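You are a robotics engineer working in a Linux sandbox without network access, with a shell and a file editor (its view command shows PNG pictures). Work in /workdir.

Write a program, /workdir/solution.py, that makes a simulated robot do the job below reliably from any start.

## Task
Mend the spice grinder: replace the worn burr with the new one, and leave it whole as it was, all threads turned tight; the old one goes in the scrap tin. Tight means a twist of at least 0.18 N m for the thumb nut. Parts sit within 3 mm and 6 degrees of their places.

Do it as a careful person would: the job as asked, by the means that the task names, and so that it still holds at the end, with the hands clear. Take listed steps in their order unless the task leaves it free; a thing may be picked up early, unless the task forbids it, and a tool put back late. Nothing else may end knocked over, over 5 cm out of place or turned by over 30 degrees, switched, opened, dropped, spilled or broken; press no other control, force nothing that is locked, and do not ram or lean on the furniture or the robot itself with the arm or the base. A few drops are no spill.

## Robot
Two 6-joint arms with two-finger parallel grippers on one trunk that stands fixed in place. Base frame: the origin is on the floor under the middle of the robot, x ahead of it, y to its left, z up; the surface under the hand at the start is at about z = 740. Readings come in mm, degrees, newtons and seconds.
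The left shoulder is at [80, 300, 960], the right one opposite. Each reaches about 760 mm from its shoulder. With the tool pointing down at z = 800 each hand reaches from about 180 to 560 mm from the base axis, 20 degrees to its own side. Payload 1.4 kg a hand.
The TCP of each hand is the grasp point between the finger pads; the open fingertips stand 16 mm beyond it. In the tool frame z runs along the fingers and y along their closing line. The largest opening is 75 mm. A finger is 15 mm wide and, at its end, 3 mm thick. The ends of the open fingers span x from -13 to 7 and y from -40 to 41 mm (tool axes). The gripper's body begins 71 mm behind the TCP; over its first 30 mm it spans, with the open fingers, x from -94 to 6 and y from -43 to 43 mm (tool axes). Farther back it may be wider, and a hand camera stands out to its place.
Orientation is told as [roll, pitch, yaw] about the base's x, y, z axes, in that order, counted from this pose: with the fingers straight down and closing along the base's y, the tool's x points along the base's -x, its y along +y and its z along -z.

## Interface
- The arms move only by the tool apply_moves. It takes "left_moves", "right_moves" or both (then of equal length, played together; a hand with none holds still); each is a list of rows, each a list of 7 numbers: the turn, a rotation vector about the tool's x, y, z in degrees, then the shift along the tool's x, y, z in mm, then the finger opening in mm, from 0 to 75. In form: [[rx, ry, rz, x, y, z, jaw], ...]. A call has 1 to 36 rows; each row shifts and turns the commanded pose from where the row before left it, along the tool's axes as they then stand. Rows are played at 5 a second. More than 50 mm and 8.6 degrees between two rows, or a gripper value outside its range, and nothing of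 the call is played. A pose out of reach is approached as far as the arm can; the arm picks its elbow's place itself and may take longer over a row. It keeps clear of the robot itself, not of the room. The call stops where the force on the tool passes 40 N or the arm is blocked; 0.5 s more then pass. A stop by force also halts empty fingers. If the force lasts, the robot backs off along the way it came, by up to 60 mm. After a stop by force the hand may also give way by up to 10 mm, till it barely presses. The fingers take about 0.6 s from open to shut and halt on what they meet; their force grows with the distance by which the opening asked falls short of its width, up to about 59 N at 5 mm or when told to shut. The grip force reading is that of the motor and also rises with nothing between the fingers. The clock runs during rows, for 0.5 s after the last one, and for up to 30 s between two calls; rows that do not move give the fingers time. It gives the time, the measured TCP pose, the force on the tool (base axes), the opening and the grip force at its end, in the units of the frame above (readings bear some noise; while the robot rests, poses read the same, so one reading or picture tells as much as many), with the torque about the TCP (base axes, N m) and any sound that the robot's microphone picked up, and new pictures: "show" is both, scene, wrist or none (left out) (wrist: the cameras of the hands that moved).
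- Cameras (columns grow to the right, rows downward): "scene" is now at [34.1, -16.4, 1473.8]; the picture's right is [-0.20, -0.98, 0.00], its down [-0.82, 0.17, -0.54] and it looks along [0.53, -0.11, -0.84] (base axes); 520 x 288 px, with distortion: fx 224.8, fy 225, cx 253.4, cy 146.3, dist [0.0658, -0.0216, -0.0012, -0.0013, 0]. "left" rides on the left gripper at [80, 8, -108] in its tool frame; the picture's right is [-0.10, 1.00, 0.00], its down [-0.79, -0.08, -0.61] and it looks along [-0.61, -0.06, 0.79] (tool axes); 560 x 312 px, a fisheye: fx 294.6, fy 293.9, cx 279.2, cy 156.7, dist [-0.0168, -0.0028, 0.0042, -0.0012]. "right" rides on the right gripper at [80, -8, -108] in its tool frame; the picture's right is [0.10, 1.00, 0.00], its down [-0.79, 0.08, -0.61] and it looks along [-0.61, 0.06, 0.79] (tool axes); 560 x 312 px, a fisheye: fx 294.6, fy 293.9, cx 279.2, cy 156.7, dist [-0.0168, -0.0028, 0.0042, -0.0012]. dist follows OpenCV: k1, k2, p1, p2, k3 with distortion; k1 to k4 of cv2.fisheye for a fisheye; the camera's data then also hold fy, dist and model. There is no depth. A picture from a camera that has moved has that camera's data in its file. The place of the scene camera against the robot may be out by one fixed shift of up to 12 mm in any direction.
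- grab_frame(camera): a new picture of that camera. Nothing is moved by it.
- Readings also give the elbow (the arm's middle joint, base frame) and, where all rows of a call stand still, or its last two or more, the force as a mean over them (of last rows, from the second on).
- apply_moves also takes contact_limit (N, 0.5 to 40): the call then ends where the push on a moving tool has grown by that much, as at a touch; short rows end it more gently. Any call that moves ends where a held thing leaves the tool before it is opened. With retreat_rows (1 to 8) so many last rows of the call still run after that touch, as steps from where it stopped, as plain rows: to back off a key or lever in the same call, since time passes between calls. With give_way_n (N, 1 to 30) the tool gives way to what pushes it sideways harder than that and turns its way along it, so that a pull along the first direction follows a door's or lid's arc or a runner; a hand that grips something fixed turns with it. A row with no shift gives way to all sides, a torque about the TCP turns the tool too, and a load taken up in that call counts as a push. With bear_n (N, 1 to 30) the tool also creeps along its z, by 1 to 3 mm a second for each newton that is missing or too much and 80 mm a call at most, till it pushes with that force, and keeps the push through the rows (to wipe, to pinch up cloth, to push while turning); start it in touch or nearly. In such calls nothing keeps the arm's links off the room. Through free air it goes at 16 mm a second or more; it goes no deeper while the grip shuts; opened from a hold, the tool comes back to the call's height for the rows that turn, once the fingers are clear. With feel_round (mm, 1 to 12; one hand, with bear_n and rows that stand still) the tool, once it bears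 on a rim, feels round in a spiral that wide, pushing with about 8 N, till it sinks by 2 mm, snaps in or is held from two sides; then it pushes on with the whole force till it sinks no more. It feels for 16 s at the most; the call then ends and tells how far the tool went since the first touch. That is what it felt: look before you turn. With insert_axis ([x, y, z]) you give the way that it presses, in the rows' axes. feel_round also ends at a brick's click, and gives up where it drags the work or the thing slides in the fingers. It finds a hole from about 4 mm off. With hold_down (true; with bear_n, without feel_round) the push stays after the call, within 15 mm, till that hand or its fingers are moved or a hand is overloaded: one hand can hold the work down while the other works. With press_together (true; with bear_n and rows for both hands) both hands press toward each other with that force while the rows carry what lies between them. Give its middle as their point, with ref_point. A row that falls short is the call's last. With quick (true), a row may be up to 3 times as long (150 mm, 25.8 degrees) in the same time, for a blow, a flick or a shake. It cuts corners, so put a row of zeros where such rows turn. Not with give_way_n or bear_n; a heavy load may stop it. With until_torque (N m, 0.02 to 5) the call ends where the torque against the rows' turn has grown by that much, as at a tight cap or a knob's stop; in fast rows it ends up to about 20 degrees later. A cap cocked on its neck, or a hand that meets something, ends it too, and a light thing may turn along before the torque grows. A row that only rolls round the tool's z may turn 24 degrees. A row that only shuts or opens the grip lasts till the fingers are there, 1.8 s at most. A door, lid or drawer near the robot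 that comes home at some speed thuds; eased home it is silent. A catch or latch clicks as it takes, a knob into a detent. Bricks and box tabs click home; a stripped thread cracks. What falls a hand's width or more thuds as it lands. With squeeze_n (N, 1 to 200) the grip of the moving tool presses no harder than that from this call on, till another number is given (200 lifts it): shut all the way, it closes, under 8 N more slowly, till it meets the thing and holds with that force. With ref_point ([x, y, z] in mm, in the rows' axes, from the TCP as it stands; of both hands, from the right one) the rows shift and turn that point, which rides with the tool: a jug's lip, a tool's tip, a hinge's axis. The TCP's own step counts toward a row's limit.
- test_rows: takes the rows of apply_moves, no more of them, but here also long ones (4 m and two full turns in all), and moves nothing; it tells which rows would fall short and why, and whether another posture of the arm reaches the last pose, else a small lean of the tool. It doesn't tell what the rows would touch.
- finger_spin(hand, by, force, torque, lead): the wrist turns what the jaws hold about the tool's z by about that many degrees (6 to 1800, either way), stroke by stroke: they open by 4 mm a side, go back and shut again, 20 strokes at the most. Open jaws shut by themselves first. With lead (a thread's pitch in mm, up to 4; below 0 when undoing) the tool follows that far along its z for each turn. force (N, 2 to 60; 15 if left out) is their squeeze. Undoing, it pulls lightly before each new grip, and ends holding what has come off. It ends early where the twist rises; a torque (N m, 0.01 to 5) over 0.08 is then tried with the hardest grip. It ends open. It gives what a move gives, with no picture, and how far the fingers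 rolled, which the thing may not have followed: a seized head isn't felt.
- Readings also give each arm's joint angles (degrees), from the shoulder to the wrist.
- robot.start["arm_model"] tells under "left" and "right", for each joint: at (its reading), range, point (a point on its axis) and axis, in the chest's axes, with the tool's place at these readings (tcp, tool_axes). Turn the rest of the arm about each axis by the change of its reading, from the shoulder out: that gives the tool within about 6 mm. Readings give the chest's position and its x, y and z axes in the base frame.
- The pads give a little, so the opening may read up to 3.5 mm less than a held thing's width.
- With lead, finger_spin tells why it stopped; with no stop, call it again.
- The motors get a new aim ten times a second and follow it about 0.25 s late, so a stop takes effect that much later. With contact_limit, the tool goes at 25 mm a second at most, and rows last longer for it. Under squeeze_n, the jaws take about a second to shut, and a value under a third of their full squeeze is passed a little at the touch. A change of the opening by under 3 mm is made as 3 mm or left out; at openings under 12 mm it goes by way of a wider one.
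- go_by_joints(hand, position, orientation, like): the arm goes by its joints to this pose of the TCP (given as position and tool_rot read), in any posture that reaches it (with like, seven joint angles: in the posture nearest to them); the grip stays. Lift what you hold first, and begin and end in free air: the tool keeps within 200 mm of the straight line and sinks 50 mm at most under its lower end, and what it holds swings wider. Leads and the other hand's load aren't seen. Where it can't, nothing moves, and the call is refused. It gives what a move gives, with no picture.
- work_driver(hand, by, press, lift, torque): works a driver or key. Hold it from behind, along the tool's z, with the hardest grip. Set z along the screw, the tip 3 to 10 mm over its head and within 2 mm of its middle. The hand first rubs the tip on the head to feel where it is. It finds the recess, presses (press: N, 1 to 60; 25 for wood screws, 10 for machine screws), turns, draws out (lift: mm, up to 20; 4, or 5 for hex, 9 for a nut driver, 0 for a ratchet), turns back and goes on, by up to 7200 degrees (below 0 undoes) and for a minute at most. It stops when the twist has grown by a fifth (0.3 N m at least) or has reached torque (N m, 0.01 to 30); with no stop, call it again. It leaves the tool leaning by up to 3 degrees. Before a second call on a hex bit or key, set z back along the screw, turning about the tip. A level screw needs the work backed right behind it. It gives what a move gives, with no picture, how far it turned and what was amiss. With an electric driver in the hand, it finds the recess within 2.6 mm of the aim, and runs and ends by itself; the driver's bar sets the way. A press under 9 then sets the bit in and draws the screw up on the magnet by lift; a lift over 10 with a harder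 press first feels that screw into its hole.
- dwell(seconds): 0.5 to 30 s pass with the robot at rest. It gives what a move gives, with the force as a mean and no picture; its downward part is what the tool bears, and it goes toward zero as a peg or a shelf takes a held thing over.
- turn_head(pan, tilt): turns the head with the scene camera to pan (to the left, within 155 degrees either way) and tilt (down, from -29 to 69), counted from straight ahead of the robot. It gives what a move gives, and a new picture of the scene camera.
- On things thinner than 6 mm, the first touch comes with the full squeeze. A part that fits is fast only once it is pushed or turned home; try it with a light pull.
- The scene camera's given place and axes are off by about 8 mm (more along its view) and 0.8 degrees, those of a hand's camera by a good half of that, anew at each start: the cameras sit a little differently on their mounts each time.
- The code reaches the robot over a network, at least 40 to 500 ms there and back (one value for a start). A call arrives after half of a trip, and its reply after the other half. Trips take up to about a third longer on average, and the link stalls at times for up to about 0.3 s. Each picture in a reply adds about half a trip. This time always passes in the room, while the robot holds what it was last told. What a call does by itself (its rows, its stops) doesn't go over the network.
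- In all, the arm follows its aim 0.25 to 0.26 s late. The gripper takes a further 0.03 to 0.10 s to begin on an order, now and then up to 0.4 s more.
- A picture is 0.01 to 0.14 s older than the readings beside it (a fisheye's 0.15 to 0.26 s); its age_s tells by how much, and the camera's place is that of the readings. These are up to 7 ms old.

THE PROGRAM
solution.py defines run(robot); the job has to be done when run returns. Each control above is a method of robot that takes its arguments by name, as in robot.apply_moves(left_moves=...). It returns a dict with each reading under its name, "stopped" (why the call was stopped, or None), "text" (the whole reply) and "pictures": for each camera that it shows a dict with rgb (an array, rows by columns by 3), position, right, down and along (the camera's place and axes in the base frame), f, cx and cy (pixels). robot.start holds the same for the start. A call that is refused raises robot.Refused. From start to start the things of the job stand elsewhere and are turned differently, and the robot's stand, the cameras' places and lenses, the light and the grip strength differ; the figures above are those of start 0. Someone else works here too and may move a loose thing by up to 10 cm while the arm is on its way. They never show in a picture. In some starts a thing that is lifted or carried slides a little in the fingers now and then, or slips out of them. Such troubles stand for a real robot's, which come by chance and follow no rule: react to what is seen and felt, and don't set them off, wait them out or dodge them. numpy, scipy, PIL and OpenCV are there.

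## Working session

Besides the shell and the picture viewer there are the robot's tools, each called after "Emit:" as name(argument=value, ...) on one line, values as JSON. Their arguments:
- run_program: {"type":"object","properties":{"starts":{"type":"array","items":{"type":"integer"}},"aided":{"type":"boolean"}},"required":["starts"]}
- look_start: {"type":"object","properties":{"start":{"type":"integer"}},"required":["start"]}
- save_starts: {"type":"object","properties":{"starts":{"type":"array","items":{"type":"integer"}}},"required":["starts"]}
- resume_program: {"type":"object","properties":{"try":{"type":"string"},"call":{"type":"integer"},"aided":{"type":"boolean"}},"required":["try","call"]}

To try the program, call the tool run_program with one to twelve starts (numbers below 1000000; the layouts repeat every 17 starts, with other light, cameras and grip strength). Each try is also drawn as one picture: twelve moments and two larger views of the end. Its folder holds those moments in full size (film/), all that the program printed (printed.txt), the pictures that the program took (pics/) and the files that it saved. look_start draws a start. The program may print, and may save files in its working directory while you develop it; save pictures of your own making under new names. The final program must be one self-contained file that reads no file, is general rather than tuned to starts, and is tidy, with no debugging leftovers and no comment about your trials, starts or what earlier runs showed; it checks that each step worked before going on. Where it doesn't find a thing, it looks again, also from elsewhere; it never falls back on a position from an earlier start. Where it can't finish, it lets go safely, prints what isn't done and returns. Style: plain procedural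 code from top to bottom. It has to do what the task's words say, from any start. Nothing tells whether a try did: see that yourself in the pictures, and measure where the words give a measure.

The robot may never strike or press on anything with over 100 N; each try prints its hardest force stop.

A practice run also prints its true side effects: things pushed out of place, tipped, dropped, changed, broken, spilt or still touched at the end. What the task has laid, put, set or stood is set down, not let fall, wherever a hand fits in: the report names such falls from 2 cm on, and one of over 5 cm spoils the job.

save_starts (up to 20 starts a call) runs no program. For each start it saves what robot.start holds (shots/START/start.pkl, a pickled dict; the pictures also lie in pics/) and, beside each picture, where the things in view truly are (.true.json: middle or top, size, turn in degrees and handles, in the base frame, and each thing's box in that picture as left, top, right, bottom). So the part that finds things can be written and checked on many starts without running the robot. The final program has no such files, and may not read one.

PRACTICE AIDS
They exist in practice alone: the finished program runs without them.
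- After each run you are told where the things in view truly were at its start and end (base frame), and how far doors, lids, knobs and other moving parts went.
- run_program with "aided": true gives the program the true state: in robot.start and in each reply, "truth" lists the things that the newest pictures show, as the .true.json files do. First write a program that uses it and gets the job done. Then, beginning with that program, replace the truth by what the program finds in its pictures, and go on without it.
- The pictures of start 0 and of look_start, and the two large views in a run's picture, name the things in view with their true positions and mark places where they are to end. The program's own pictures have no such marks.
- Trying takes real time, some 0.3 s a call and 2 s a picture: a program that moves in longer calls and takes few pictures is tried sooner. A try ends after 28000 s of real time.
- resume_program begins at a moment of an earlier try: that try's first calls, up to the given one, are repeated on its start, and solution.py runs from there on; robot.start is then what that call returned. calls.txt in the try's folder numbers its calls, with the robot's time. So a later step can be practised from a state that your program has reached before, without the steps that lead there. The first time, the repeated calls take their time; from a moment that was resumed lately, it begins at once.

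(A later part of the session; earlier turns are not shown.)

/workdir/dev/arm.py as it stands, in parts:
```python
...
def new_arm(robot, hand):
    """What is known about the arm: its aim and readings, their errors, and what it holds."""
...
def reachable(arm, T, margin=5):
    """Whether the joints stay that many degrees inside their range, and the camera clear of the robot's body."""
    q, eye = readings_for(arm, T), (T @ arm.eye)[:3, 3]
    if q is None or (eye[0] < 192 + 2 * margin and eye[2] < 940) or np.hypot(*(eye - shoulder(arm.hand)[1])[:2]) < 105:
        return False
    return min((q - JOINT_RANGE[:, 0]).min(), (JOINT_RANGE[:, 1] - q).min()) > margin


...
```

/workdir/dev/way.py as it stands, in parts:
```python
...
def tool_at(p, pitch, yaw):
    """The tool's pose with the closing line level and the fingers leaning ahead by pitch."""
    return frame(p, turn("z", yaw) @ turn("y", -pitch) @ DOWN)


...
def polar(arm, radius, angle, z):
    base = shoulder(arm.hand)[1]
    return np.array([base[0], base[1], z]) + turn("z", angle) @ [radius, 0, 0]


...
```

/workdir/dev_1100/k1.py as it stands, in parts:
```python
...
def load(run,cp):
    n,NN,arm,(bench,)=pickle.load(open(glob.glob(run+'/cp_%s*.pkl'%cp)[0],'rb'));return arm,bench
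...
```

```bash
cd /workdir/dev; cat see.py
```

```text
from way import *
from scipy.optimize import least_squares


def look(arm):
    """A view from the hand's camera: the picture, the camera's true pose, and what hides part of it."""
    pic = arm.robot.grab_frame(camera=arm.hand)["pictures"][arm.hand]
    tool = tool_pose(arm)
    view = pic, tool @ arm.eye, [(gripper(arm.width), tool)] + ([(SHAPE[arm.held], tool @ arm.grip)] if arm.held else [])
    dbg.keep(arm, view)
    return view


def behind(view, others):
    """The view with more things that may hide what is looked for."""
    return view[0], view[1], view[2] + others


def look_from(arm, bench, goals):
    """A view from the first of these poses that is free, as a list that is empty where none is."""
    for goal in goals:
        if is_free(arm, bench, [goal], 15):
            travel(arm, bench, goal)
            return [look(arm)]
    return []


def overview(arm, bench, radius, angles):
    """Views of the table from high above."""
    return [view for angle in angles
            for view in look_from(arm, bench, [tool_at(polar(arm, radius, angle, z), pitch, angle)
                                               for pitch in (0, 8, 16, 30) for z in (1010, 980)])]


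def close_views(arm, bench, p):
    """Views of a point from near by, from the left, the right and the front."""
    stances = ((22, 45, 70), (35, 70, 60), (45, 95, 55), (-12, -5, 65), (22, 70, 130), (-28, -25, 55), (40, 130, 130))
    return [view for side in (-40, 40, 0)
            for view in look_from(arm, bench, [facing(arm, p, pitch, share * side, back, height)
                                               for pitch, back, height in stances for share in (1, 0.6)])]


def find_camera_mount(arm):
    """Finds how the hand's camera truly sits from where the fingers show in its pictures."""
    nominal, T, spread = arm.eye, np.eye(4), doubt([6, 4, 7], 0.3)
    for arm.jaw, fit in ((75, search), (20, refine), (48, refine)):
        play(arm, [], 4)
        T, share, spread = fit(gripper(arm.width), T, spread, [(look(arm)[0], nominal, [])], nominal[:3, 3])
        log("mount", arm.width, round(share, 2), gap(inv(T) @ nominal, nominal))
    if share < 0.4:
        raise Trouble("the fingers cannot be made out")
    arm.eye, arm.jaw = inv(T) @ nominal, 75


def fit_arm(arm, sightings, grinder):
    """Fits the errors of the arm's readings and the grinder's place to where the camera saw the grinder."""
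    home = backward(arm.hand, tool_at(polar(arm, 320, 0, 880), 0, 0))

    def unpack(x):
        arm.offset = x[:6]
        arm.shift = forward(arm.hand, home)[:3, 3] - forward(arm.hand, home + x[:6])[:3, 3] + x[6:9]
        return frame([x[9], x[10], TABLE], turn("z", x[11]))

    def misses(x):
        place, out = unpack(x), [x[:9] / [0.7, 1, 1, 4, 3, 3, 3, 3, 8]]
        for q, seen, weight in sightings:
            tool = tool_pose(arm, q)
            step = gap(place, tool @ seen)
            step[:3] += np.cross(np.radians(step[3:]), tool[:3, 3] - place[:3, 3])
            out.append(weight @ step)
        return np.concatenate(out)

    start = np.concatenate([arm.offset, np.zeros(3), grinder[:2, 3], [yaw_of(grinder)]])
    fit = least_squares(misses, start, loss="soft_l1", f_scale=2)
    dbg.CTX["fit"] = (fit.x, np.abs(fit.fun[9:]).reshape(-1, 6).max(1))
    return unpack(fit.x)


SURVEY = [(25, 0, 60, 250), (30, -45, 30, 225), (30, 45, 30, 225), (15, 0, 20, 235), (45, 0, 70, 200),
          (45, 35, 115, 110), (30, 0, 130, 90), (45, -35, 115, 110), (25, -35, 130, 100)]


def survey(arm, bench):
    """Looks at the grinder from several sides to learn its place and the errors of the arm's readings."""
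    shape, sightings, misses = grinder_shape(bench, ["crank"]), [], 0
    for stance in SURVEY:
        for view in look_from(arm, bench, [facing(arm, bench.grinder[:3, 3], *stance)]):
            tool = tool_pose(arm)
            seen, share, spread = search(shape, bench.grinder, doubt(4, 1.5) if sightings else doubt(12, 3.5), [view], tool[:3, 3])
            dbg.draw(view, [(shape, seen)], "survey %.2f" % share)
            log("survey", stance, round(share, 2), gap(seen, bench.grinder))
            if share < 0.48:
                misses += 1
                continue
            if not sightings and "crank" in bench.fitted:
                seen = max(quarter_turns(seen), key=lambda G: edge_count(seated("crank"), G, behind(view, [(shape, seen)])))
                bench.grinder = on_table(seen)
            sightings.append((arm.q, inv(tool) @ seen, np.linalg.cholesky(inv(spread + doubt(0.5, 0.15))).T))
            bench.grinder = fit_arm(arm, sightings, bench.grinder)
        if misses > 1:
            return False
    log("arm", *dbg.CTX.get("fit", ()))
    return len(sightings) > 2


def quarter_turns(T):
    return [T @ frame(R=turn("z", angle)) for angle in (0, 90, 180, 270)]


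def edge_count(shape, T, view):
    """How many points of the shape's outline lie on edges near that pose."""
    return refine(shape, T, doubt(1, 1.5), [view])[1] * len(visible(shape, T, view))


def on_table(T):
    return frame([T[0, 3], T[1, 3], TABLE], turn("z", yaw_of(T)))


def middle(name, T):
    points = apply(T, corners(SHAPE[name]))
    return (points.min(0) + points.max(0)) / 2


def behind_grinder(bench, p):
    """Whether a place is as far back as the leaflet stands, with its misleading pictures of the parts."""
    return bench.grinder is not None and p[0] > bench.grinder[0, 3] + 95


def recognise(bench, name, views, near=None, ruled_out=()):
    """Looks for a thing in the views, near a point or all over the table. Gives its pose and how well it fits."""
    shape = grinder_shape(bench) if name == "grinder" else SHAPE[name]
    views = [behind(view, things(bench, [name])) for view in views]
    maps = [likeness(view, colours_of(shape)) for view in views]
    spots = [p for p in likely_spots(shape, views, maps) if all(apart(p, other) > 30 for other in ruled_out)] if views else []
    if near is None:
        spots = [p for p in spots if not behind_grinder(bench, p)][:4] + [p for p in spots if behind_grinder(bench, p)][:2]
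    else:
        spots = [p for p in spots if apart(p, near) < 60][:2] + [np.array([near[0], near[1], TABLE])]
    if name in SEAT:
        spots += [p + [0, 0, FLOOR[under]] for p in spots for under in FLOOR
                  if under in bench.places and apart(p, bench.places[under][:3, 3]) < 95]
        ledges = [(40, 72)] + [(12, 102)] * (name == "nut" and bench.fitted[-1:] == ["ring"])
        tops = apply(bench.grinder, [(0, 0, SEAT[name])] + [(x, y, z) for r, z in ledges for x in (-r, r) for y in (-r, r)])
        spots += [p for p in tops if near is None or apart(p, near) < 70]
    T, fit = best_pose(shape, resting_turns(name), spots, views, maps, doubt([4, 4, 2], [3, 3, 8]))
    dbg.draws(views, shape, T, "%s %.2f" % (name, fit))
    log("  recognise", name, round(fit, 2), T[:3, 3], T[:3, 2], round(yaw_of(T)))
    return (T if name in SEAT else on_table(T)), fit


def find_grinder(arm, bench):
    """Finds the grinder, and with it the errors of the arm's readings."""
    before = bench.grinder
    for radius, angles in ((280, (-12, 12, 32)), (250, (-30, 0, 22, 45)), (340, (40, 20, 0, -20))):
        views = overview(arm, bench, radius, angles)
        T, fit = max((recognise(bench, "grinder", [view]) for view in views), key=lambda found: found[1], default=(None, 0))
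        if fit > 0.45:
            bench.grinder = T if before is None else min(quarter_turns(T), key=lambda G: abs(gap(G, before)[5]))
            if survey(arm, bench):
                return
    raise Trouble("the grinder is not to be found")


def seat_pose(grinder, name):
    return upright(grinder @ frame([0, 0, SEAT[name]]))


def note(bench, name, T):
    """Keeps where a thing was seen: in its seat on the grinder, or loose."""
    off = gap(T, seat_pose(bench.grinder, name)) if name in SEAT else np.full(6, np.inf)
    if np.linalg.norm(off[:2]) < 9 and -4 < off[2] < (14 if name == "nut" else 3) and (name == "nut" or tilt_of(T) < 9):
        bench.fitted.append(name)
    else:
        bench.places[name] = T


def waist_edge(T, view):
    """Above zero where the ring's narrow waist shows through its mouth at this pose, below zero where it fails to."""
    T = refine(SHAPE["ring"], T, doubt(2.5, 1), [view])[0]
    eye = apply(inv(T), view[1][:3, 3])
    circles = np.array([corners(SHAPE["ring"][-1:]) * [k, k, 1] for k in np.linspace(0.8, 1.2, 9)])
    at_mouth = circles + (eye - circles) * (8.3 / (eye[2] - 21.5) if eye[2] > 21.5 else 21.5 / (21.5 - eye[2]))
    circles = circles[:, (np.hypot(at_mouth[..., 0], at_mouth[..., 1]) < 16.8).all(0)]
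    if circles.shape[1] < 8:
        return 0.0
    across = sample(tones(view[0], 0.6), pixels_of(view, apply(T, circles)))
    return edge_strength(across[:-4], across[4:]).mean(1).max() - 0.67


def ring_way_up(T, views):
    """The ring's outside looks the same either way up. Gives the one of its two poses that the waist speaks for."""
    both = T, T @ frame([0, 0, 29.8], turn("x", 180))
    log("  waist", np.array([[waist_edge(P, view) for view in views] for P in both]).round(2).tolist())
    return max(both, key=lambda P: sum(waist_edge(P, view) for view in views))


def look_for(arm, bench, name, views):
    """Goes close to the places where a thing seems to show in views from above. Tells whether it was at one of them."""
    ruled_out = []
    for _ in range(3):
        T, fit = recognise(bench, name, views, None, ruled_out)
        ruled_out.append(middle(name, T))
        if fit > (0.56 if behind_grinder(bench, ruled_out[-1]) else 0.25):
            bench.places[name] = T
            near = close_views(arm, bench, ruled_out[-1])
            del bench.places[name]
            T, fit = recognise(bench, name, near, ruled_out[-1])
            if fit > 0.45:
                note(bench, name, T)
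                if name == "ring" and name in bench.places:
                    bench.places[name] = ring_way_up(T, near)
                return True
    return False


def find_lost(arm, bench):
    """Looks for all things whose place is not known. A nut that shows nowhere is taken to lie in the hopper."""
    if "grinder" in bench.lost:
        find_grinder(arm, bench)
        bench.lost.remove("grinder")
    for radius, angles in ((310, (40, 15, -10, -32)), (250, (-40, -15, 10, 35)), (350, (48, 28, 5, -20, -42))):
        views = overview(arm, bench, radius, angles) if bench.lost else []
        for name in list(bench.lost):
            if look_for(arm, bench, name, views):
                bench.lost.remove(name)
    if bench.lost == ["nut"] and "hopper" in bench.fitted:
        bench.lost, bench.nut_in_hopper = [], True
    if bench.lost:
        raise Trouble("not to be found: " + ", ".join(bench.lost))


def fit_or_search(shape, T, near, far, views, pivot=None):
    """Fits a pose close to the belief, or farther from it where that matches clearly better."""
    close = refine(shape, T, near, views, pivot)
    wide = search(shape, T, far, views, pivot, 2000, 3)
    return (wide if wide[1] > 1.1 * close[1] + 0.04 else close)[:2]


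def see_grinder(arm, bench, view):
    """Where the grinder shows in this view. Its crank and nut have play, and only count as hiding it."""
    loose = [name for name in ("crank", "nut") if name in bench.fitted]
    view = behind(view, [(seated(name), bench.grinder) for name in loose] + things(bench, ["grinder"]))
    shape = grinder_shape(bench, loose)
    T, share = fit_or_search(shape, bench.grinder, doubt(1.5, 0.4), doubt(4, 1.2), [view], tool_pose(arm)[:3, 3])
    dbg.draw(view, [(shape, T)] + view[2][1:2], "grinder %.2f" % share)
    log("  grinder", view[0]["n"], round(share, 2), gap(T, bench.grinder))
    if share < 0.35 or apart(T[:3, 3], bench.grinder[:3, 3]) > 8:
        raise Trouble("the grinder is not where it was", "grinder")
    return T


def see_on_shaft(arm, bench, name, height=0):
    """Sees a part that is on the shaft about that high over its seat. Gives the seat, and how the part lies against it."""
    pic, camera, hiding = look(arm)
    view, fitted = (pic, camera, hiding[:1]), [part for part in bench.fitted if part != name]
    rest = SimpleNamespace(grinder=bench.grinder, places=bench.places, fitted=fitted)
    rest.grinder = see_grinder(arm, rest, behind(view, [(seated(name), raised(bench.grinder, height))]))
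    seat, view = rest.grinder @ frame([0, 0, SEAT[name]]), behind(view, things(rest))
    near, far = doubt([0.5, 0.5, 1], [1.5, 1.5, 2]), doubt([0.7, 0.7, 5], [2, 2, 4])
    T, share = fit_or_search(SHAPE[name], raised(seat, height), near, far, [view])
    dbg.draw(view, [(SHAPE[name], T)], "%s %.2f" % (name, share))
    log("  on shaft", name, round(share, 2), gap(T, seat))
    if share < 0.33 or gap(T, seat)[2] < -3:
        raise Trouble("the %s is not on the shaft" % name, name)
    return upright(seat), gap(T, seat)


def see_part(bench, name, view, least):
    """Fits a loose thing to a view and keeps its pose. At least that share of its outline has to show."""
    view = behind(view, things(bench, [name]))
    T, share = fit_or_search(SHAPE[name], bench.places[name], doubt(1.5, [0.7, 0.7, 2]), doubt([5, 5, 2], [1.5, 1.5, 5]), [view])
    dbg.draw(view, [(SHAPE[name], T)], "%s %.2f" % (name, share))
    log("  part", name, view[0]["n"], round(share, 2), gap(T, bench.places[name]))
    if share < least:
        raise Trouble("the %s is not where it was" % name, name)
    bench.places[name] = T
    return T


def spoke_turn(view, T):
    """By how many degrees the hopper's three spokes show turned from where they belong at its pose T, if that is clear."""
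    angle, radius = np.meshgrid(np.radians(np.arange(360) + 28.5), np.arange(14, 31, 2.0), indexing="ij")
    points = np.stack([radius * np.cos(angle), radius * np.sin(angle), np.full(angle.shape, 48.3)], -1)
    light = np.log(sample(tones(view[0], 0.6), pixels_of(view, apply(T, points)))[..., 0] + 10)
    ridge = np.minimum(light - np.roll(light, 7, 0), light - np.roll(light, -7, 0)).clip(0, 0.25)
    eye, points = apply(inv(T), view[1][:3, 3]), points.reshape(-1, 3)
    at_rim = points + (eye - points) * 7.6 / max(eye[2] - 48.3, 1)
    shown = (np.hypot(*at_rim[:, :2].T) < 40) & ~hidden(points, eye, SHAPE["hopper"][2:3])
    shown &= ~hidden(apply(T, points), view[1][:3, 3], view[2][0][0])
    votes = (ridge * shown.reshape(ridge.shape)).reshape(3, 120, -1).sum((0, 2))
    votes = sum(np.roll(votes, k) for k in range(-2, 3)) / 5
    rival = np.roll(votes, -votes.argmax())[15:-15].max()
    log("  spokes", votes.argmax() - 60, round(votes.max(), 2), round(rival, 2))
    return votes.argmax() - 60 if votes.max() > max(1.0, 1.4 * rival) and abs(votes.argmax() - 60) > 4 else 0


def see_grip(arm, view):
    """Updates how the held part lies in the fingers."""
    shape, own = SHAPE[arm.held], (view[0], arm.eye, [(gripper(arm.width), np.eye(4))])
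    T, share = fit_or_search(shape, arm.grip, doubt([0.8, 0.6, 0.8], 0.6), doubt([4, 1, 4], [1.5, 6, 1.5]), [own], PAD)
    if share < 0.35:
        T, share, _ = search(shape, arm.grip, doubt([8, 1, 8], [3, 20, 3]), [own], PAD)
    dbg.draw(own, [(shape, T)], "grip %.2f" % share)
    log("  grip", view[0]["n"], round(share, 2), gap(T, arm.grip), "w", arm.width)
    if share > 0.3:
        arm.grip = T @ frame(R=turn("z", spoke_turn(own, T))) if arm.held == "hopper" else T
```

```bash
cd /workdir/dev; cat m1.py dbg.py build.py head.txt use.sh; cat way.py
```

```text
"""Practice only: lets chosen parts fall, to test the recovery."""
import os,job,hand,way
from job import *
S=int(os.getcwd().split('start')[-1].split('_')[0])
CASES=[('nut','01'),('ring','04'),('hopper','03'),('worn burr','05'),('crank','02'),('new burr','06'),('ring','07'),('hopper','08'),('crank','09'),('nut','10')]
TODO=[CASES[S%10],CASES[(S*3+5)%10]]
rng=np.random.default_rng(S)
plain=way.travel
def naughty(arm,bench,goal):
    key=(arm.held,dbg.CTX.get('step','')[:2])
    if key in TODO:
        TODO.remove(key);early=key[1]>'05'
        base=tool_pose(arm) if early else goal
        if key[1]=='05': base=parking(arm,bench,'new burr')
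        for k in range(60):
            T=moved(base,np.array([*rng.normal(size=2)*12,rng.uniform(20,75),*rng.normal(size=2)*22,0]),base[:3,3])
            if is_free(arm,bench,[T],20): break
        plain(arm,bench,T)
        log('MISCHIEF',key,T[:3,3],'part tilt',tilt_of(T@arm.grip))
        arm.jaw=75;play(arm,[],4);arm.jaw=0;play(arm,[],3)
        dbg.state(arm,'dropped')
        raise Trouble('the arm was stopped (mischief)')
    return plain(arm,bench,goal)
hand.travel=job.travel=naughty
import pickle,numpy as np,cv2
np.set_printoptions(precision=2,suppress=True,linewidth=220)
LOG=None
def log(*a):
    global LOG
    if LOG is None: LOG=open('log.txt','w')
    print(*a,file=LOG,flush=True)
def truth(s,name):
    for x in s.get('truth') or []:
        if x['name']==name and 'centre' in x: return x
N=[0,0];CTX={}
def keep(arm,view):
    CTX["held"]=arm.held;CTX["grip"]=arm.grip
    N[0]+=1;pic=view[0];pic['n']=N[0]
    pickle.dump(dict(pic=dict(pic),C=view[1],tool=view[2][0][1],width=arm.width,q=arm.q,t=arm.reply['t'],truth=arm.reply.get('truth'),ctx=dict(CTX)),open('v%03d.pkl'%N[0],'wb'))
    cv2.imwrite('v%03d_right.png'%N[0],pic['rgb'][:,:,::-1])
def draw(view,items,label=''):
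    import mdl
    N[1]+=1
    im=mdl.overlay(view[0],[(s,T,view,c) for (s,T),c in zip(items,[(0,255,255),(255,0,255),(0,255,0),(255,255,0)])],label='v%d %s'%(view[0].get('n',0),label))
    cv2.imwrite('o%03d.jpg'%N[1],im)
def tr(s):
    return ' | '.join('%s %s y%d t%d'%(x['name'].split()[-1][:4],[int(v) for v in x['centre']],x['yaw'],x['tilt']) for x in s.get('truth') or [] if 'centre' in x and x['name'].split()[-1] not in('leaflet','tin','board'))
class Counting:
    def __init__(s,robot,n=0): globals()['AIDED']=robot.start.get('truth') is not None;s._r=robot;s.n=n;s.start=robot.start;s.Refused=robot.Refused
    def __getattr__(s,k):
        f=getattr(s._r,k)
        def g(**kw):
            s.n+=1;return f(**kw)
        return g
def checkpoint(name,arm,*more):
    r=arm.robot;arm.robot=None;rep=arm.reply;arm.reply={k:v for k,v in rep.items() if k!='pictures'}
    pickle.dump((r.n,N,arm,more),open('cp_%s.pkl'%name,'wb'));arm.robot=r;log('CHECKPOINT',name,'call',r.n)
def restore(robot,f):
    n,NN,arm,more=pickle.load(open(f,'rb'));arm.robot=Counting(robot,n);N[:]=NN
    return (arm,*more)

def trace(arm,rows,last,qc):
    r=arm.reply
    with open('trace.pkl','ab') as f: pickle.dump(dict(t=r['t'],rows=rows,last=last,qc=qc,q=arm.q,F=r.get('right_mean force'),F1=r['right_contact_force'],T=r['right_ft_torque'],w=arm.width,gf=r['right_finger_force'],ctx=dict(CTX),text=r['text']),f)
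def traces(run):
    out=[];f=open(run+'/trace.pkl','rb')
    while True:
        try: out.append(pickle.load(f))
        except EOFError: return out
def state(arm,tag):
    r=arm.reply;extra=[l for l in r['text'].split('\n') if not l.startswith(('right_','left_','t:','chest','head','right joints'))]
    s=tr(arm.robot.grab_frame(camera='right'),arm.held) if r.get('truth') is not None or AIDED else ''
    log('%.1f'%r['t'],tag,'w',arm.width,r['right_finger_force'],'F',r.get('right_mean force'),'T',r['right_ft_torque'],extra or '',s)
AIDED=False
def tr(s,only=None):
    return ' | '.join('%s %s y%d t%d'%(x['name'].replace('spice grinder ','').replace('grinding ','').replace('grinder ','').replace('brass ','').replace('thumb ',''),[int(v) for v in x['centre']],x['yaw'],x['tilt']) for x in s.get('truth') or [] if 'centre' in x and x['name'].split()[-1] not in('leaflet','tin','board') and (only is None or only in x['name'] or 'base' in x['name']))
def step(name,arm,bench):
    CTX['step']=name;log('=====',name,'t',arm.reply['t'],'view',N[0],'bias',arm.bias);checkpoint(name.replace(' ','_'),arm,bench)
def scene(robot):
    r=robot.grab_frame(camera='scene');k=CTX['scenes']=CTX.get('scenes',0)+1
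    pickle.dump(dict(pic=r['pictures']['scene'],truth=r.get('truth')),open('scene%d.pkl'%k,'wb'));cv2.imwrite('scene%d.png'%k,r['pictures']['scene']['rgb'][:,:,::-1])
def layout():
    import os,json,glob
    s=int(os.getcwd().split('start')[-1].split('_')[0])%17;th={}
    for f in glob.glob('/workdir/shots/%d/pics/*.true.json'%s):
        for x in json.load(open(f))['things']:
            if 'centre' in x: th.setdefault(x['name'],x)
    return th
def seed(robot,bench):
    global AIDED
    from vis import frame,turn
    AIDED=bool(robot.start.get('truth'));th=layout()
    P=lambda n,z:frame([*th[n]['centre'][:2],z],turn('z',th[n]['yaw']))
    bench.grinder=P('thumb nut',740)
    bench.places.update({'tin':P('scrap tin',740),'board':P('spares board',740),'new burr':P('new burr',th['new burr']['foot_top_z'][0])})
def leaning(arm,bench):
    if layout()['new burr']['tilt']>5: raise SystemExit
def draws(views,shape,T,label=''):
    import mdl
    N[1]+=1
    if views: mdl.tile([mdl.overlay(v[0],[(shape,T,v,(0,255,255))],sc=1.5,label='v%d %s'%(v[0].get('n',0),label)) for v in views],2,'o%03d.jpg'%N[1])
def error():
    import traceback;log('ERROR',traceback.format_exc())
"""Joins the modules into the one-file program."""
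import re,sys,ast
ORDER=[('vis','Seeing: camera models, convex solids and fitting their outlines to edges'),('arm','Moving the arm'),('parts','The shapes of the hand and of the things'),
       ('find','Finding things by their colours'),('way','Clear ways for the hand'),('see','Looking at the grinder and its parts'),('hand','Taking parts and setting them down'),('job','The job')]
imports=[];body=[]
for name,title in ORDER:
    lines=[]
    for l in open('/workdir/dev/%s.py'%name).read().split('\n'):
        t=l.strip()
        if re.match(r'(from \S+ )?import ',l):
            if l.split()[1] not in [n for n,_ in ORDER]+['dbg']: imports.append(l)
        elif not t.startswith(('dbg.','log(','robot = dbg.')): lines.append(l)
    body.append('# %s\n\n%s\n'%((' '+title+' ').center(110,'-'),'\n'.join(lines).strip('\n')))
text='\n\n'.join(body)
text=text.replace('''    work(arm, bench, list(STEPS))


def work(arm, bench, steps):
''','''    steps = list(STEPS)
''')
std=sorted(i for i in imports if i.split()[1] in('types','functools','itertools'));other=sorted((i for i in imports if i not in std),key=lambda i:(i.startswith('from'),i))
head=open('/workdir/dev/head.txt').read()
text=head+'\n'+'\n'.join(std)+'\n\n'+'\n'.join(other)+'\n\n'+text
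ast.parse(text);assert 'dbg' not in text and ' log(' not in text
open(sys.argv[1] if len(sys.argv)>1 else '/workdir/solution.py','w').write(text)
print(len(text.split('\n')),'lines')
"""Mends the spice grinder with the right hand: takes it apart, swaps the burr and puts it together again.

All places come from the hand's camera, by fitting the known shapes of the things to the edges in its pictures.
Poses are 4 x 4 matrices in the base frame, in mm; angles are in degrees. "arm" holds what is known about the arm
and its load, "bench" what is known about the things on the table.
"""
#!/bin/bash
printf 'import sys\nsys.path.insert(0,"/workdir/dev")\nfrom %s import run\n' $1 > /workdir/solution.py
from find import *
from functools import lru_cache


def tool_at(p, pitch, yaw):
    """The tool's pose with the closing line level and the fingers leaning ahead by pitch."""
    return frame(p, turn("z", yaw) @ turn("y", -pitch) @ DOWN)


def wrapped(angle):
    return (angle + 180) % 360 - 180


def heading(v):
    return np.degrees(np.arctan2(v[1], v[0]))


def bearing(arm, p):
    return heading(p - shoulder(arm.hand)[1])


def distance(arm, p):
    return apart(p, shoulder(arm.hand)[1])


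def apart(p, q):
    return np.linalg.norm((p - q)[:2])


def polar(arm, radius, angle, z):
    base = shoulder(arm.hand)[1]
    return np.array([base[0], base[1], z]) + turn("z", angle) @ [radius, 0, 0]


def yaw_of(T):
    return heading(T[:3, 1]) - 90


def tilt_of(T):
    return np.degrees(np.arccos(np.clip(T[2, 2], -1, 1)))


def upright(T):
    return frame(T[:3, 3], turn("z", yaw_of(T)))


def facing(arm, p, pitch, side, back, height):
    """A pose of the tool that far before and above a point, turned by side from the arm's bearing to it."""
    yaw = bearing(arm, p) + side
    return tool_at(p + turn("z", yaw) @ [-back, 0, height], pitch, yaw)


def grinder_shape(bench, without=()):
    return BASE + [piece for name in bench.fitted if name not in without for piece in seated(name)]


def things(bench, without=()):
    """All that is known to stand on the table, as solids with their poses."""
    loose = [(SHAPE[name], T) for name, T in bench.places.items() if name not in without]
    return loose + ([] if bench.grinder is None or "grinder" in without else [(grinder_shape(bench, without), bench.grinder)])


@lru_cache
def hand_skin(width):
    return np.vstack([skin(gripper(width) + WRIST_AND_CAMERA), skin([s for s in gripper(width) if s["colour"]], 5)])


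@lru_cache
def part_skin(name):
    return skin(SHAPE[name], 8)


def hand_points(arm):
    """Points on the hand and on what it holds, in the tool's frame."""
    points = hand_skin(round(max(arm.jaw, arm.width)))
    return np.vstack([points, apply(arm.grip, part_skin(arm.held))]) if arm.held else points


def room(points, T, others):
    """How far the points of the hand at this pose stay from the table and from the other things."""
    placed = apply(T, points)
    return min(placed[:, 2].min() - TABLE, clearance(placed, others))


def is_free(arm, bench, poses, margin):
    """Whether the hand can take all these poses with that much room round it."""
    points, others = hand_points(arm), things(bench)
    return all(reachable(arm, T, 3) for T in poses) and all(room(points, T, others) > margin for T in poses)


def by_joints(arm, A, B):
    """Poses from A to B on the way along which all joints turn evenly."""
    a, b = readings_for(arm, A), readings_for(arm, B)
    count = int((np.abs(b - a) / [4, 4, 5, 6, 6, 7]).max()) + 1
    return [tool_pose(arm, a + (b - a) * k / count) for k in range(1, count + 1)]


def way_out(arm, T, level, radius):
    """Poses from T up to that level, as far as the arm reaches, and then back to that distance from its base.

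    Fingers that point down or back lean ahead on the way where the wrist needs it."""
    way = [T]
    while True:
        T = way[-1]
        ahead, aside, _ = turn("z", bearing(arm, T[:3, 3])).T
        up, back = raised(T, 20), frame(-20 * ahead) @ T
        leaning = moved(T, np.array([0, 0, 12, *(-7 * aside)]), T[:3, 3])
        if T[2, 3] < level and reachable(arm, up, 4):
            way.append(up)
        elif T[2, 3] < level and T[:3, 2] @ ahead < 0.2 and reachable(arm, leaning, 4):
            way.append(leaning)
        elif distance(arm, T[:3, 3]) > radius and reachable(arm, back, 4):
            way.append(back)
        else:
            return way


def travel(arm, bench, goal):
    """Goes to a pose by the lowest way that stays clear of the things on the table."""
    if not reachable(arm, goal, 0):
        raise Trouble("a place is out of the arm's reach")
    start = tool_pose(arm)
    far = abs(bearing(arm, goal[:3, 3]) - bearing(arm, start[:3, 3])) > 12
    points, others = hand_points(arm), things(bench)
    for margin in (20, 10):
        for level in np.arange(min(start[2, 3], goal[2, 3]), 1080, 20):
            out, back = (way_out(arm, T, level, 490 if far else 800) for T in (start, goal))
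            aloft = [tool_at(polar(arm, 330, bearing(arm, T[:3, 3]), level), 25, bearing(arm, T[:3, 3])) for T in (start, goal)]
            for via in ([], aloft) if level > 1000 else ([],):
                stops = [out[-1]] + via + [back[-1]]
                across = [T for A, B in zip(stops, stops[1:]) for T in by_joints(arm, A, B)]
                if is_free(arm, bench, across, margin) and all(room(points, T, others) > 2 for T in out[2:] + back[2:]):
                    log("  travel", margin, int(level), len(via), goal[:3, 3], len(out), len(across), len(back))
                    return follow(arm, out[1:] + across + back[::-1][1:], 5)
    raise Trouble("there is no clear way for the hand")
```

```bash
cd /workdir/dev; cat arm.py; cat ed.py; cat parts.py
```

```text
from vis import *
import dbg
from dbg import log

DOWN = np.diag([-1.0, 1.0, -1.0])
JOINT_RANGE = np.array([[-148, 173], [-88, 118], [22, 175], [-88, 88], [2, 178], [-118, 118]], float)
WRIST = np.array([-44.0, 0.0, -166.3])
UPPER_ARM, FOREARM = np.array([0.0, 0.0, 264.0]), np.array([245.0, 0.0, 60.0])


class Trouble(Exception):
    """A step did not work. Its arguments say why, and which things have to be looked for anew."""


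def shoulder(hand):
    side = 1 if hand == "right" else -1
    return side, np.array([60.0, -300.0 * side, 960.0])


def forward(hand, q):
    """The tool's pose at these joint angles."""
    side, base = shoulder(hand)
    tilt = turn("y", q[1] + q[2] + q[3] - 180)
    wrist = tilt @ turn("x", -side * (q[4] - 90)) @ turn("z", -side * q[5])
    p = [20, 0, 0] + turn("y", q[1]) @ UPPER_ARM + turn("y", q[1] + q[2] - 90) @ FOREARM
    p += tilt @ [0, 0, -74] + wrist @ WRIST
    swing = turn("z", side * q[0])
    return frame(base + swing @ p, swing @ wrist @ DOWN)


def backward(hand, T):
    """The joint angles for a pose of the tool, or None if it is out of reach."""
    side, base = shoulder(hand)
    wrist = apply(T, WRIST) - base
    swing = np.degrees(np.arctan2(wrist[1], wrist[0]))
    tilt, lean, roll = Rotation.from_matrix(turn("z", -swing) @ T[:3, :3] @ DOWN).as_euler("YXZ", degrees=True)
    x, _, z = turn("z", -swing) @ wrist + turn("y", tilt) @ [0, 0, 74] - [20, 0, 0]
    upper, fore = np.linalg.norm(UPPER_ARM), np.linalg.norm(FOREARM)
    cosine = (x * x + z * z - upper ** 2 - fore ** 2) / (2 * upper * fore)
    if abs(cosine) > 1:
        return None
    bend = np.arccos(cosine)
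    lift = np.degrees(np.arctan2(x, z) - np.arctan2(fore * np.sin(bend), upper + fore * cosine))
    elbow = np.degrees(bend + np.arctan2(FOREARM[2], FOREARM[0]))
    return np.array([side * swing, lift, elbow, tilt + 180 - lift - elbow, 90 - side * lean, -side * roll])


def read_pose(reply, hand):
    R = Rotation.from_euler("xyz", reply[hand + "_tool_rot"], degrees=True).as_matrix()
    return frame(reply[hand + "_position"], R @ DOWN)


def new_arm(robot, hand):
    """What is known about the arm: its aim and readings, their errors, and what it holds."""
    aim = read_pose(robot.start, hand)
    return SimpleNamespace(robot=robot, hand=hand, reply=robot.start, aim=aim, q=backward(hand, aim),
                           jaw=75.0, width=robot.start[hand + "_grip_width"], held=None, grip=None, span=None,
                           side=np.ones(6), bias=np.zeros(6), empty_bias=None, offset=np.zeros(6), shift=np.zeros(3),
                           eye=inv(aim) @ camera_pose(robot.start["pictures"][hand]))


def tool_pose(arm, q=None):
    """Where the tool truly is at these readings."""
    return frame(arm.shift) @ forward(arm.hand, (arm.q if q is None else q) + arm.offset)


def readings_for(arm, T):
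    q = backward(arm.hand, frame(-arm.shift) @ T)
    return None if q is None else q - arm.offset


def reachable(arm, T, margin=5):
    """Whether the joints stay that many degrees inside their range, and the camera clear of the robot's body."""
    q, eye = readings_for(arm, T), (T @ arm.eye)[:3, 3]
    if q is None or (eye[0] < 192 + 2 * margin and eye[2] < 940) or np.hypot(*(eye - shoulder(arm.hand)[1])[:2]) < 105:
        return False
    return min((q - JOINT_RANGE[:, 0]).min(), (JOINT_RANGE[:, 1] - q).min()) > margin


def gap(A, B):
    """The shift and the turn, in the outer frame's axes, that lead from B to A."""
    turned = Rotation.from_matrix(A[:3, :3] @ B[:3, :3].T).as_rotvec(degrees=True)
    return np.concatenate([A[:3, 3] - B[:3, 3], turned])


def line(A, B, step, turn_step=6.5):
    """Poses along the straight way from A to B, without A."""
    way = gap(B, A)
    count = int(max(np.linalg.norm(way[:3]) / step, np.linalg.norm(way[3:]) / turn_step)) + 1
    return [moved(A, way * k / count, A[:3, 3]) for k in range(1, count + 1)]


def friction(q):
    """By how many degrees each joint trails its aim when it turns."""
    return np.array([0.33, max(0.35, 0.65 + 0.95 * np.sin(np.radians(q[1]))), 0.87, 0.72, 0.65, 0.66])


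def play(arm, aims, rest=0, **options):
    """Sends the tool's aim through these poses, one a row, and takes the readings."""
    poses = [arm.aim]
    for aim in aims:
        poses += line(poses[-1], aim, 48, 8.4)
    poses += poses[-1:] * rest
    for first in range(1, len(poses), 36):
        batch = poses[first - 1:first + 36]
        steps = [gap(inv(A) @ B, np.eye(4)).round(6) for A, B in zip(batch, batch[1:])]
        rows = [[*map(float, step[3:]), *map(float, step[:3]), float(arm.jaw)] for step in steps]
        arm.reply = arm.robot.apply_moves(**{arm.hand + "_moves": rows}, **options)
        arm.aim, arm.q = batch[-1], backward(arm.hand, read_pose(arm.reply, arm.hand))
        arm.width = arm.reply[arm.hand + "_grip_width"]
        dbg.trace(arm, rows, first + 36 >= len(poses), backward(arm.hand, arm.aim))
        if arm.reply["stopped"] or "out of reach" in arm.reply["text"]:
            log("STOPPED", arm.reply["stopped"], arm.reply["text"][-400:].replace("\n", " | "))
            arm.aim = read_pose(arm.reply, arm.hand)
            raise Trouble("the arm was stopped (%s)" % arm.reply["stopped"])


def force(arm):
    return np.array(arm.reply.get(arm.hand + "_mean force") or arm.reply[arm.hand + "_contact_force"])


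def follow(arm, poses, rest=3, free=True):
    """Leads the tool through true poses, aiming each joint ahead by what its friction holds back.

    After a move through free air, what the joints still lag teaches the sag under the present load."""
    here, before = arm.q.copy(), arm.q
    lead = backward(arm.hand, arm.aim) - here
    run, aims = np.zeros(6), []
    for T in poses:
        if not reachable(arm, T, -2):
            raise Trouble("a place is out of the arm's reach")
        step = readings_for(arm, T) - here
        step[np.abs(step) < 0.06] = 0
        here += step
        arm.side = np.where(step == 0, arm.side, np.sign(step))
        run = np.where(step * run < 0, step, run + step)
        lead = np.where(step == 0, lead, arm.bias + arm.side * friction(here))
        aims.append(forward(arm.hand, here + lead))
    play(arm, aims, rest)
    if free and force(arm)[2] < 5:
        late = np.clip(here - arm.q, -1.5, 1.5)
        sure = (run != 0) & ((np.abs(run) > 1) & (np.abs(arm.q - before) > 0.1) | (late * run < 0))
        arm.bias += sure * (late - np.clip(0.5 * late, -0.15, 0.15))


def move(arm, T, step=5, **options):
    follow(arm, line(tool_pose(arm), T, step), **options)


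def settle(arm, T, tolerance, point=(0, 0, 0)):
    """Brings a point of the tool to where it lies at T, creeping with the elbow and the wrist, in free air."""
    if np.linalg.norm(gap(T, tool_pose(arm))[:3]) > 4:
        move(arm, T)
    weight, slack = np.array([1, 1, 0.5]), np.zeros(6)
    for _ in range(6):
        here, before = apply(tool_pose(arm), point), arm.q
        miss = weight * (apply(T, point) - here)
        if np.linalg.norm(miss) < tolerance:
            break
        J = np.array([weight * (apply(tool_pose(arm, arm.q + d), point) - here) for d in 0.1 * np.eye(6)]).T / 0.1
        options = []
        for joints in ([3], [4], [2], [3, 4], [2, 4], [2, 3], [2, 3, 4]):
            step = np.zeros(6)
            step[joints] = np.linalg.solve(J[:, joints].T @ J[:, joints] + 0.5 * np.eye(len(joints)), J[:, joints].T @ miss)
            options.append((np.linalg.norm(J @ step - miss) + 0.15 * len(joints) + 0.2 * (step * arm.side < 0).sum(), step))
        step = min(options, key=lambda option: option[0])[1]
        way = np.sign(step)
        slack = np.where(way == -arm.side, 1.35 * friction(arm.q), slack)
        arm.side = np.where(way == 0, arm.side, way)
        play(arm, [forward(arm.hand, backward(arm.hand, arm.aim) + 0.9 * step + way * slack)], 2)
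        slack = np.where((way != 0) & (way * (arm.q - before) < 0.3 * np.abs(step)), 0.12, 0)
    log("  settle", _, apply(tool_pose(arm), point) - apply(T, point))
def sub(f,a,b,n=1):
    s=open(f).read();assert s.count(a)>=1,(f,a);assert n==0 or s.count(a)==n,(f,a,s.count(a));open(f,'w').write(s.replace(a,b))
from arm import *

TABLE = 740.0
SEAT = {"worn burr": 72.0, "new burr": 72.0, "ring": 72.0, "hopper": 78.0, "crank": 152.0, "nut": 166.0}
SHAFT_TOP = 176.0
PAD = np.array([1.0, 0.0, 11.0])


def finger(side, slider):
    tip = [(7.1, 0, 16), (7.1, 2.8, 16), (-5.5, 0, 16.3), (-5.5, 2, 16.3)]
    middle = [(7.1, 0, -9.7), (7.1, 7, -9.7), (-24.1, 0, -9.7), (-24.1, 2, -9.7)]
    root = [(7.1, 0, -51.4), (7.1, 23.9, -51.4), (-51, 0, -51.4), (-51, 2, -51.4)]
    mount = [(x, y, z) for x in (7.2, -60) for y in (0, 25) for z in (-51, -72)]
    pieces = [(tip + middle, DARK), (middle + root, DARK), (mount, None)]
    if slider:
        pieces.append(([(x, y, z) for x in (7, -20) for y in (-34.7, 20.6) for z in (-62.6, -75)], DARK))
    return [solid(np.array(points) * [1, side, 1], colour, False) for points, colour in pieces]


FINGERS = {1: finger(1, False), -1: finger(-1, True)}
PALM = [block((-94, -45, -130), (6, 45, -71.5), None), block((-62, -45, -72), (-22, 45, -61), None)]
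WRIST_AND_CAMERA = [block((-90, -45, -260), (2, 45, -130), None), block((62, -30, -150), (108, 14, -112), None)]


def shifted(piece, by):
    planes = piece["planes"].copy()
    planes[:, 3] -= planes[:, :3] @ by
    return dict(piece, planes=planes, **{key: piece[key] + by for key in ("a", "b", "middle", "faces")})


def gripper(width):
    return PALM + [shifted(piece, np.array([0, side * width / 2, 0])) for side in FINGERS for piece in FINGERS[side]]


def hole(radius, z):
    """The mouth of a bore in the top of a part at that height, or in its underside at zero."""
    return lathe([(radius, z - 0.2), (radius, z + 0.05)] if z else [(radius, -0.05), (radius, 0.2)], BORE, creases=False)


def burr(colour):
    return [lathe([(16.6, 0), (16.6, 10), (9.4, 23.7)], colour, creases=False), hole(5.9, 23.7), hole(5.9, 0)]


SQUARE = [(a * half, b * half, z) for half, z in ((3.9, 151.7), (3.9, 163), (2.75, 165.5)) for a in (-1, 1) for b in (-1, 1)]
BASE = [block((-62, -62, 2.4), (62, 62, 14.4), GREEN, 4),
        block((-49.6, -49.6, 13.4), (49.6, 49.6, 64.4), OTHER, creases=False),
        block((-55.3, -55.3, 63.4), (55.3, 55.3, 72), GREEN, 4.1),
        lathe([(26.9, 72), (26.9, 77.5)], GREEN, creases=False),
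        block((-8, -75, 15), (8, -50, 45), None),
        lathe([(5.45, 72), (5.45, 151.7)], STEEL, creases=False, sides=24),
        solid(np.array(SQUARE), STEEL, False),
        lathe([(2.7, 164.5), (2.7, SHAFT_TOP)], STEEL, creases=False, sides=24)]
BASE += [lathe([(3.8, 72), (3.5, 73)], BRASS, (x, y), False, 16) for x in (-42.5, 42.5) for y in (-42.5, 42.5)]
SHAPE = {
    "nut": [lathe([(7.6, 0), (7.6, 6)], BRASS, creases=False), lathe([(12.8, 5), (12.8, 17)], BRASS),
            hole(3.3, 17), hole(3.3, 0)],
    "crank": [block((-10.8, -10.8, 0), (10.8, 10.8, 14.1), GREEN),
              block((5, -5.9, 0.2), (75.8, 5.9, 5.8), GREEN, 1.5),
              lathe([(6, 5.8), (10.8, 22), (11.5, 27), (11.2, 32), (9.5, 34.8), (6.5, 36)], None, (68.5, 0), False, 24)],
    "hopper": [lathe([(26.85, -0.5), (26.85, 25.8)], BRASS, creases=False),
               lathe([(26.85, 25.8), (45, 55.9)], BRASS),
               lathe([(9.6, 42), (9.6, 74.1)], BRASS), hole(41.7, 55.9)],
    "ring": [lathe([(22.8, 0), (22.8, 28.5)], OTHER, creases=False),
             lathe([(22.8, 28.5), (21.7, 29.8)], STEEL, creases=False), hole(18.1, 29.8), hole(18.1, 0),
             lathe([(13, 21), (13, 22)], None)],
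    "worn burr": burr(DARK),
    "new burr": burr(WHITE),
    "tin": [block((-53, -43, 0), (53, 43, 4), RED)]
           + [block((x - 1.2, -43, 0), (x + 1.2, 43, 28), RED) for x in (-53.8, 53.8)]
           + [block((-53, y - 1.2, 0), (53, y + 1.2, 28), RED) for y in (-43.8, 43.8)],
    "board": [block((-50, -55, 0), (50, 55, 10), PALE)]}

FLOOR = {"board": 10.0, "tin": 4.0}
# The tilts at which a round part can lie on a table, and the same for the crank as turns about its x and y.
RESTS = {"nut": (0, 90, 180), "ring": (0, 90), "hopper": (0, 72, 153), "crank": (0, 90, 180),
         "worn burr": (0, 118, 90, 180, 28), "new burr": (0, 118, 90, 180, 28)}
CRANK_RESTS = ((0, 0), (90, 0), (-90, 0), (180, -15))


def raised(T, by):
    return frame([0, 0, by]) @ T


def seated(name):
    return [shifted(piece, np.array([0, 0, SEAT[name]])) for piece in SHAPE[name]]


def corners(solids):
    return np.unique(np.vstack([s["faces"].reshape(-1, 3) for s in solids]), axis=0)


def skin(solids, spacing=12):
    """Points spread over the faces of the solids, with all their corners."""
    count = int(100 / spacing)
    shares = np.array([(i, j, count - i - j) for i in range(count + 1) for j in range(count + 1 - i)]) / count
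    points = (shares @ np.vstack([s["faces"] for s in solids])).reshape(-1, 3)
    return np.vstack([corners(solids), points[np.unique((points / spacing).round(), axis=0, return_index=True)[1]]])


def clearance(points, things):
    """About how far the points stay from the things, each a list of solids with its pose."""
    least = 100.0
    for solids, T in things:
        local = apply(inv(T), points)
        for s in solids:
            near = local[np.linalg.norm(local - s["middle"], axis=1) < s["radius"] + least]
            if len(near):
                least = min(least, (near @ s["planes"][:, :3].T + s["planes"][:, 3]).max(1).min())
    return least
```

```bash
cd /workdir/dev; sed -n 1,40p dry.py; cat > /tmp/t.py <<'E'
import sys;sys.path.insert(0,'/workdir/dev')
from job import *
import pickle
start=pickle.load(open('/workdir/shots/0/start.pkl','rb'))
arm=new_arm(SimpleNamespace(start=start),'right')
for r in (280,300,320,340):
  for z in (1010,980,950):
    print(r,z,[p for p in (-8,-12,-16,-20,-24,-28) if reachable(arm,tool_at(polar(arm,r,0,z),p,0),3)], (tool_at(polar(arm,r,0,z),-16,0)@arm.eye)[:3,3])
E
python3 /tmp/t.py
```

```text
"""Geometric dry run of the planner on the saved layouts."""
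import sys,os,json,glob,time,pickle
import job,hand,see,way,find,parts,arm as armm,vis,dbg
from job import *
MODS=[job,hand,see,way,find,parts,armm]
def patch(name,f):
    for m in MODS:
        if hasattr(m,name): setattr(m,name,f)
OUT=[];S=SimpleNamespace()
patch('log',lambda *a:OUT.append(' '.join(map(str,a))))
for n in('state','step','draw','draws','keep'): setattr(dbg,n,lambda *a,**k:None)
def follow_(arm,poses,rest=3,free=True):
    for T in poses:
        if not reachable(arm,T,-2): raise Trouble('unreachable %s'%T[:3,3].round())
    if poses: arm.q=readings_for(arm,poses[-1])
    S.rows+=len(poses)+rest+3
def play_(arm,aims,rest=0,**o):
    arm.width=arm.span if arm.jaw==0 else arm.jaw;S.rows+=rest+5
patch('follow',follow_);patch('play',play_)
patch('settle',lambda arm,T,tol,point=None:follow_(arm,[T]))
patch('look',lambda arm:(None,None,[]));patch('see_grip',lambda *a:None);patch('find_camera_mount',lambda a:None)
patch('see_grinder',lambda arm,bench,view:bench.grinder)
patch('see_part',lambda bench,name,view,least:bench.places[name])
patch('force',lambda arm:np.zeros(3))
def on_shaft(arm,bench,name,height=0): return seat_pose(bench.grinder,name),np.array([0,0,height+(1 if arm.held=='nut' and S.undo else 0) if name=='nut' else 0,0,0,4*(S.k<2 and name=='crank' and 'nut' in bench.fitted)],float)
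patch('see_on_shaft',on_shaft)
patch('recognise',lambda bench,name,views,near=None,r=():(bench.places[name],1))
patch('screw_on',lambda arm,bench,name:(job.put_on(arm,bench,name),job.reach_nut(arm,bench,job.stroke_range(arm,bench)[1]),move(arm,raised(tool_pose(arm),35))))
def forget_(bench,name):
    T=bench.places.get(name)
    if T is not None: OUT.append('  FORGET %s tilt %.0f'%(name,tilt_of(T)));bench.places[name]=settle_part(name,T)
def settle_part(name,T):
    t=tilt_of(T);allow={'nut':40,'hopper':30,'crank':40,'ring':48}.get(name,52)
    R=upright(T)[:3,:3] if t<allow else None
    if R is None and name=='crank':
        R=max((turn('z',heading(T[:3,0]))@turn('xy',r) for r in CRANK_RESTS[1:]),key=lambda R:np.trace(R.T@T[:3,:3])-.7*(R[2,2]<-.5))
    if R is None:
        rest={'nut':90 if t<112 else 180,'ring':90 if t<118 else 180,'hopper':72 if t<108 else 153}.get(name,118 if t<140 else 180)
        R=Rotation.from_rotvec(unit(np.cross([0,0,1],T[:3,2]))*(rest-t),degrees=True).as_matrix()@T[:3,:3]
    if name=='crank' and t<allow: R=turn('z',heading(T[:3,0]))
280 1010 [] [ 293.12 -307.76 1136.12]
280 980 [-8] [ 293.12 -307.76 1106.12]
280 950 [-8, -12] [ 293.12 -307.76 1076.12]
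300 1010 [] [ 313.12 -307.76 1136.12]
300 980 [] [ 313.12 -307.76 1106.12]
300 950 [-8, -12] [ 313.12 -307.76 1076.12]
320 1010 [] [ 333.12 -307.76 1136.12]
320 980 [] [ 333.12 -307.76 1106.12]
320 950 [-8] [ 333.12 -307.76 1076.12]
340 1010 [] [ 353.12 -307.76 1136.12]
340 980 [] [ 353.12 -307.76 1106.12]
340 950 [-8] [ 353.12 -307.76 1076.12]
```

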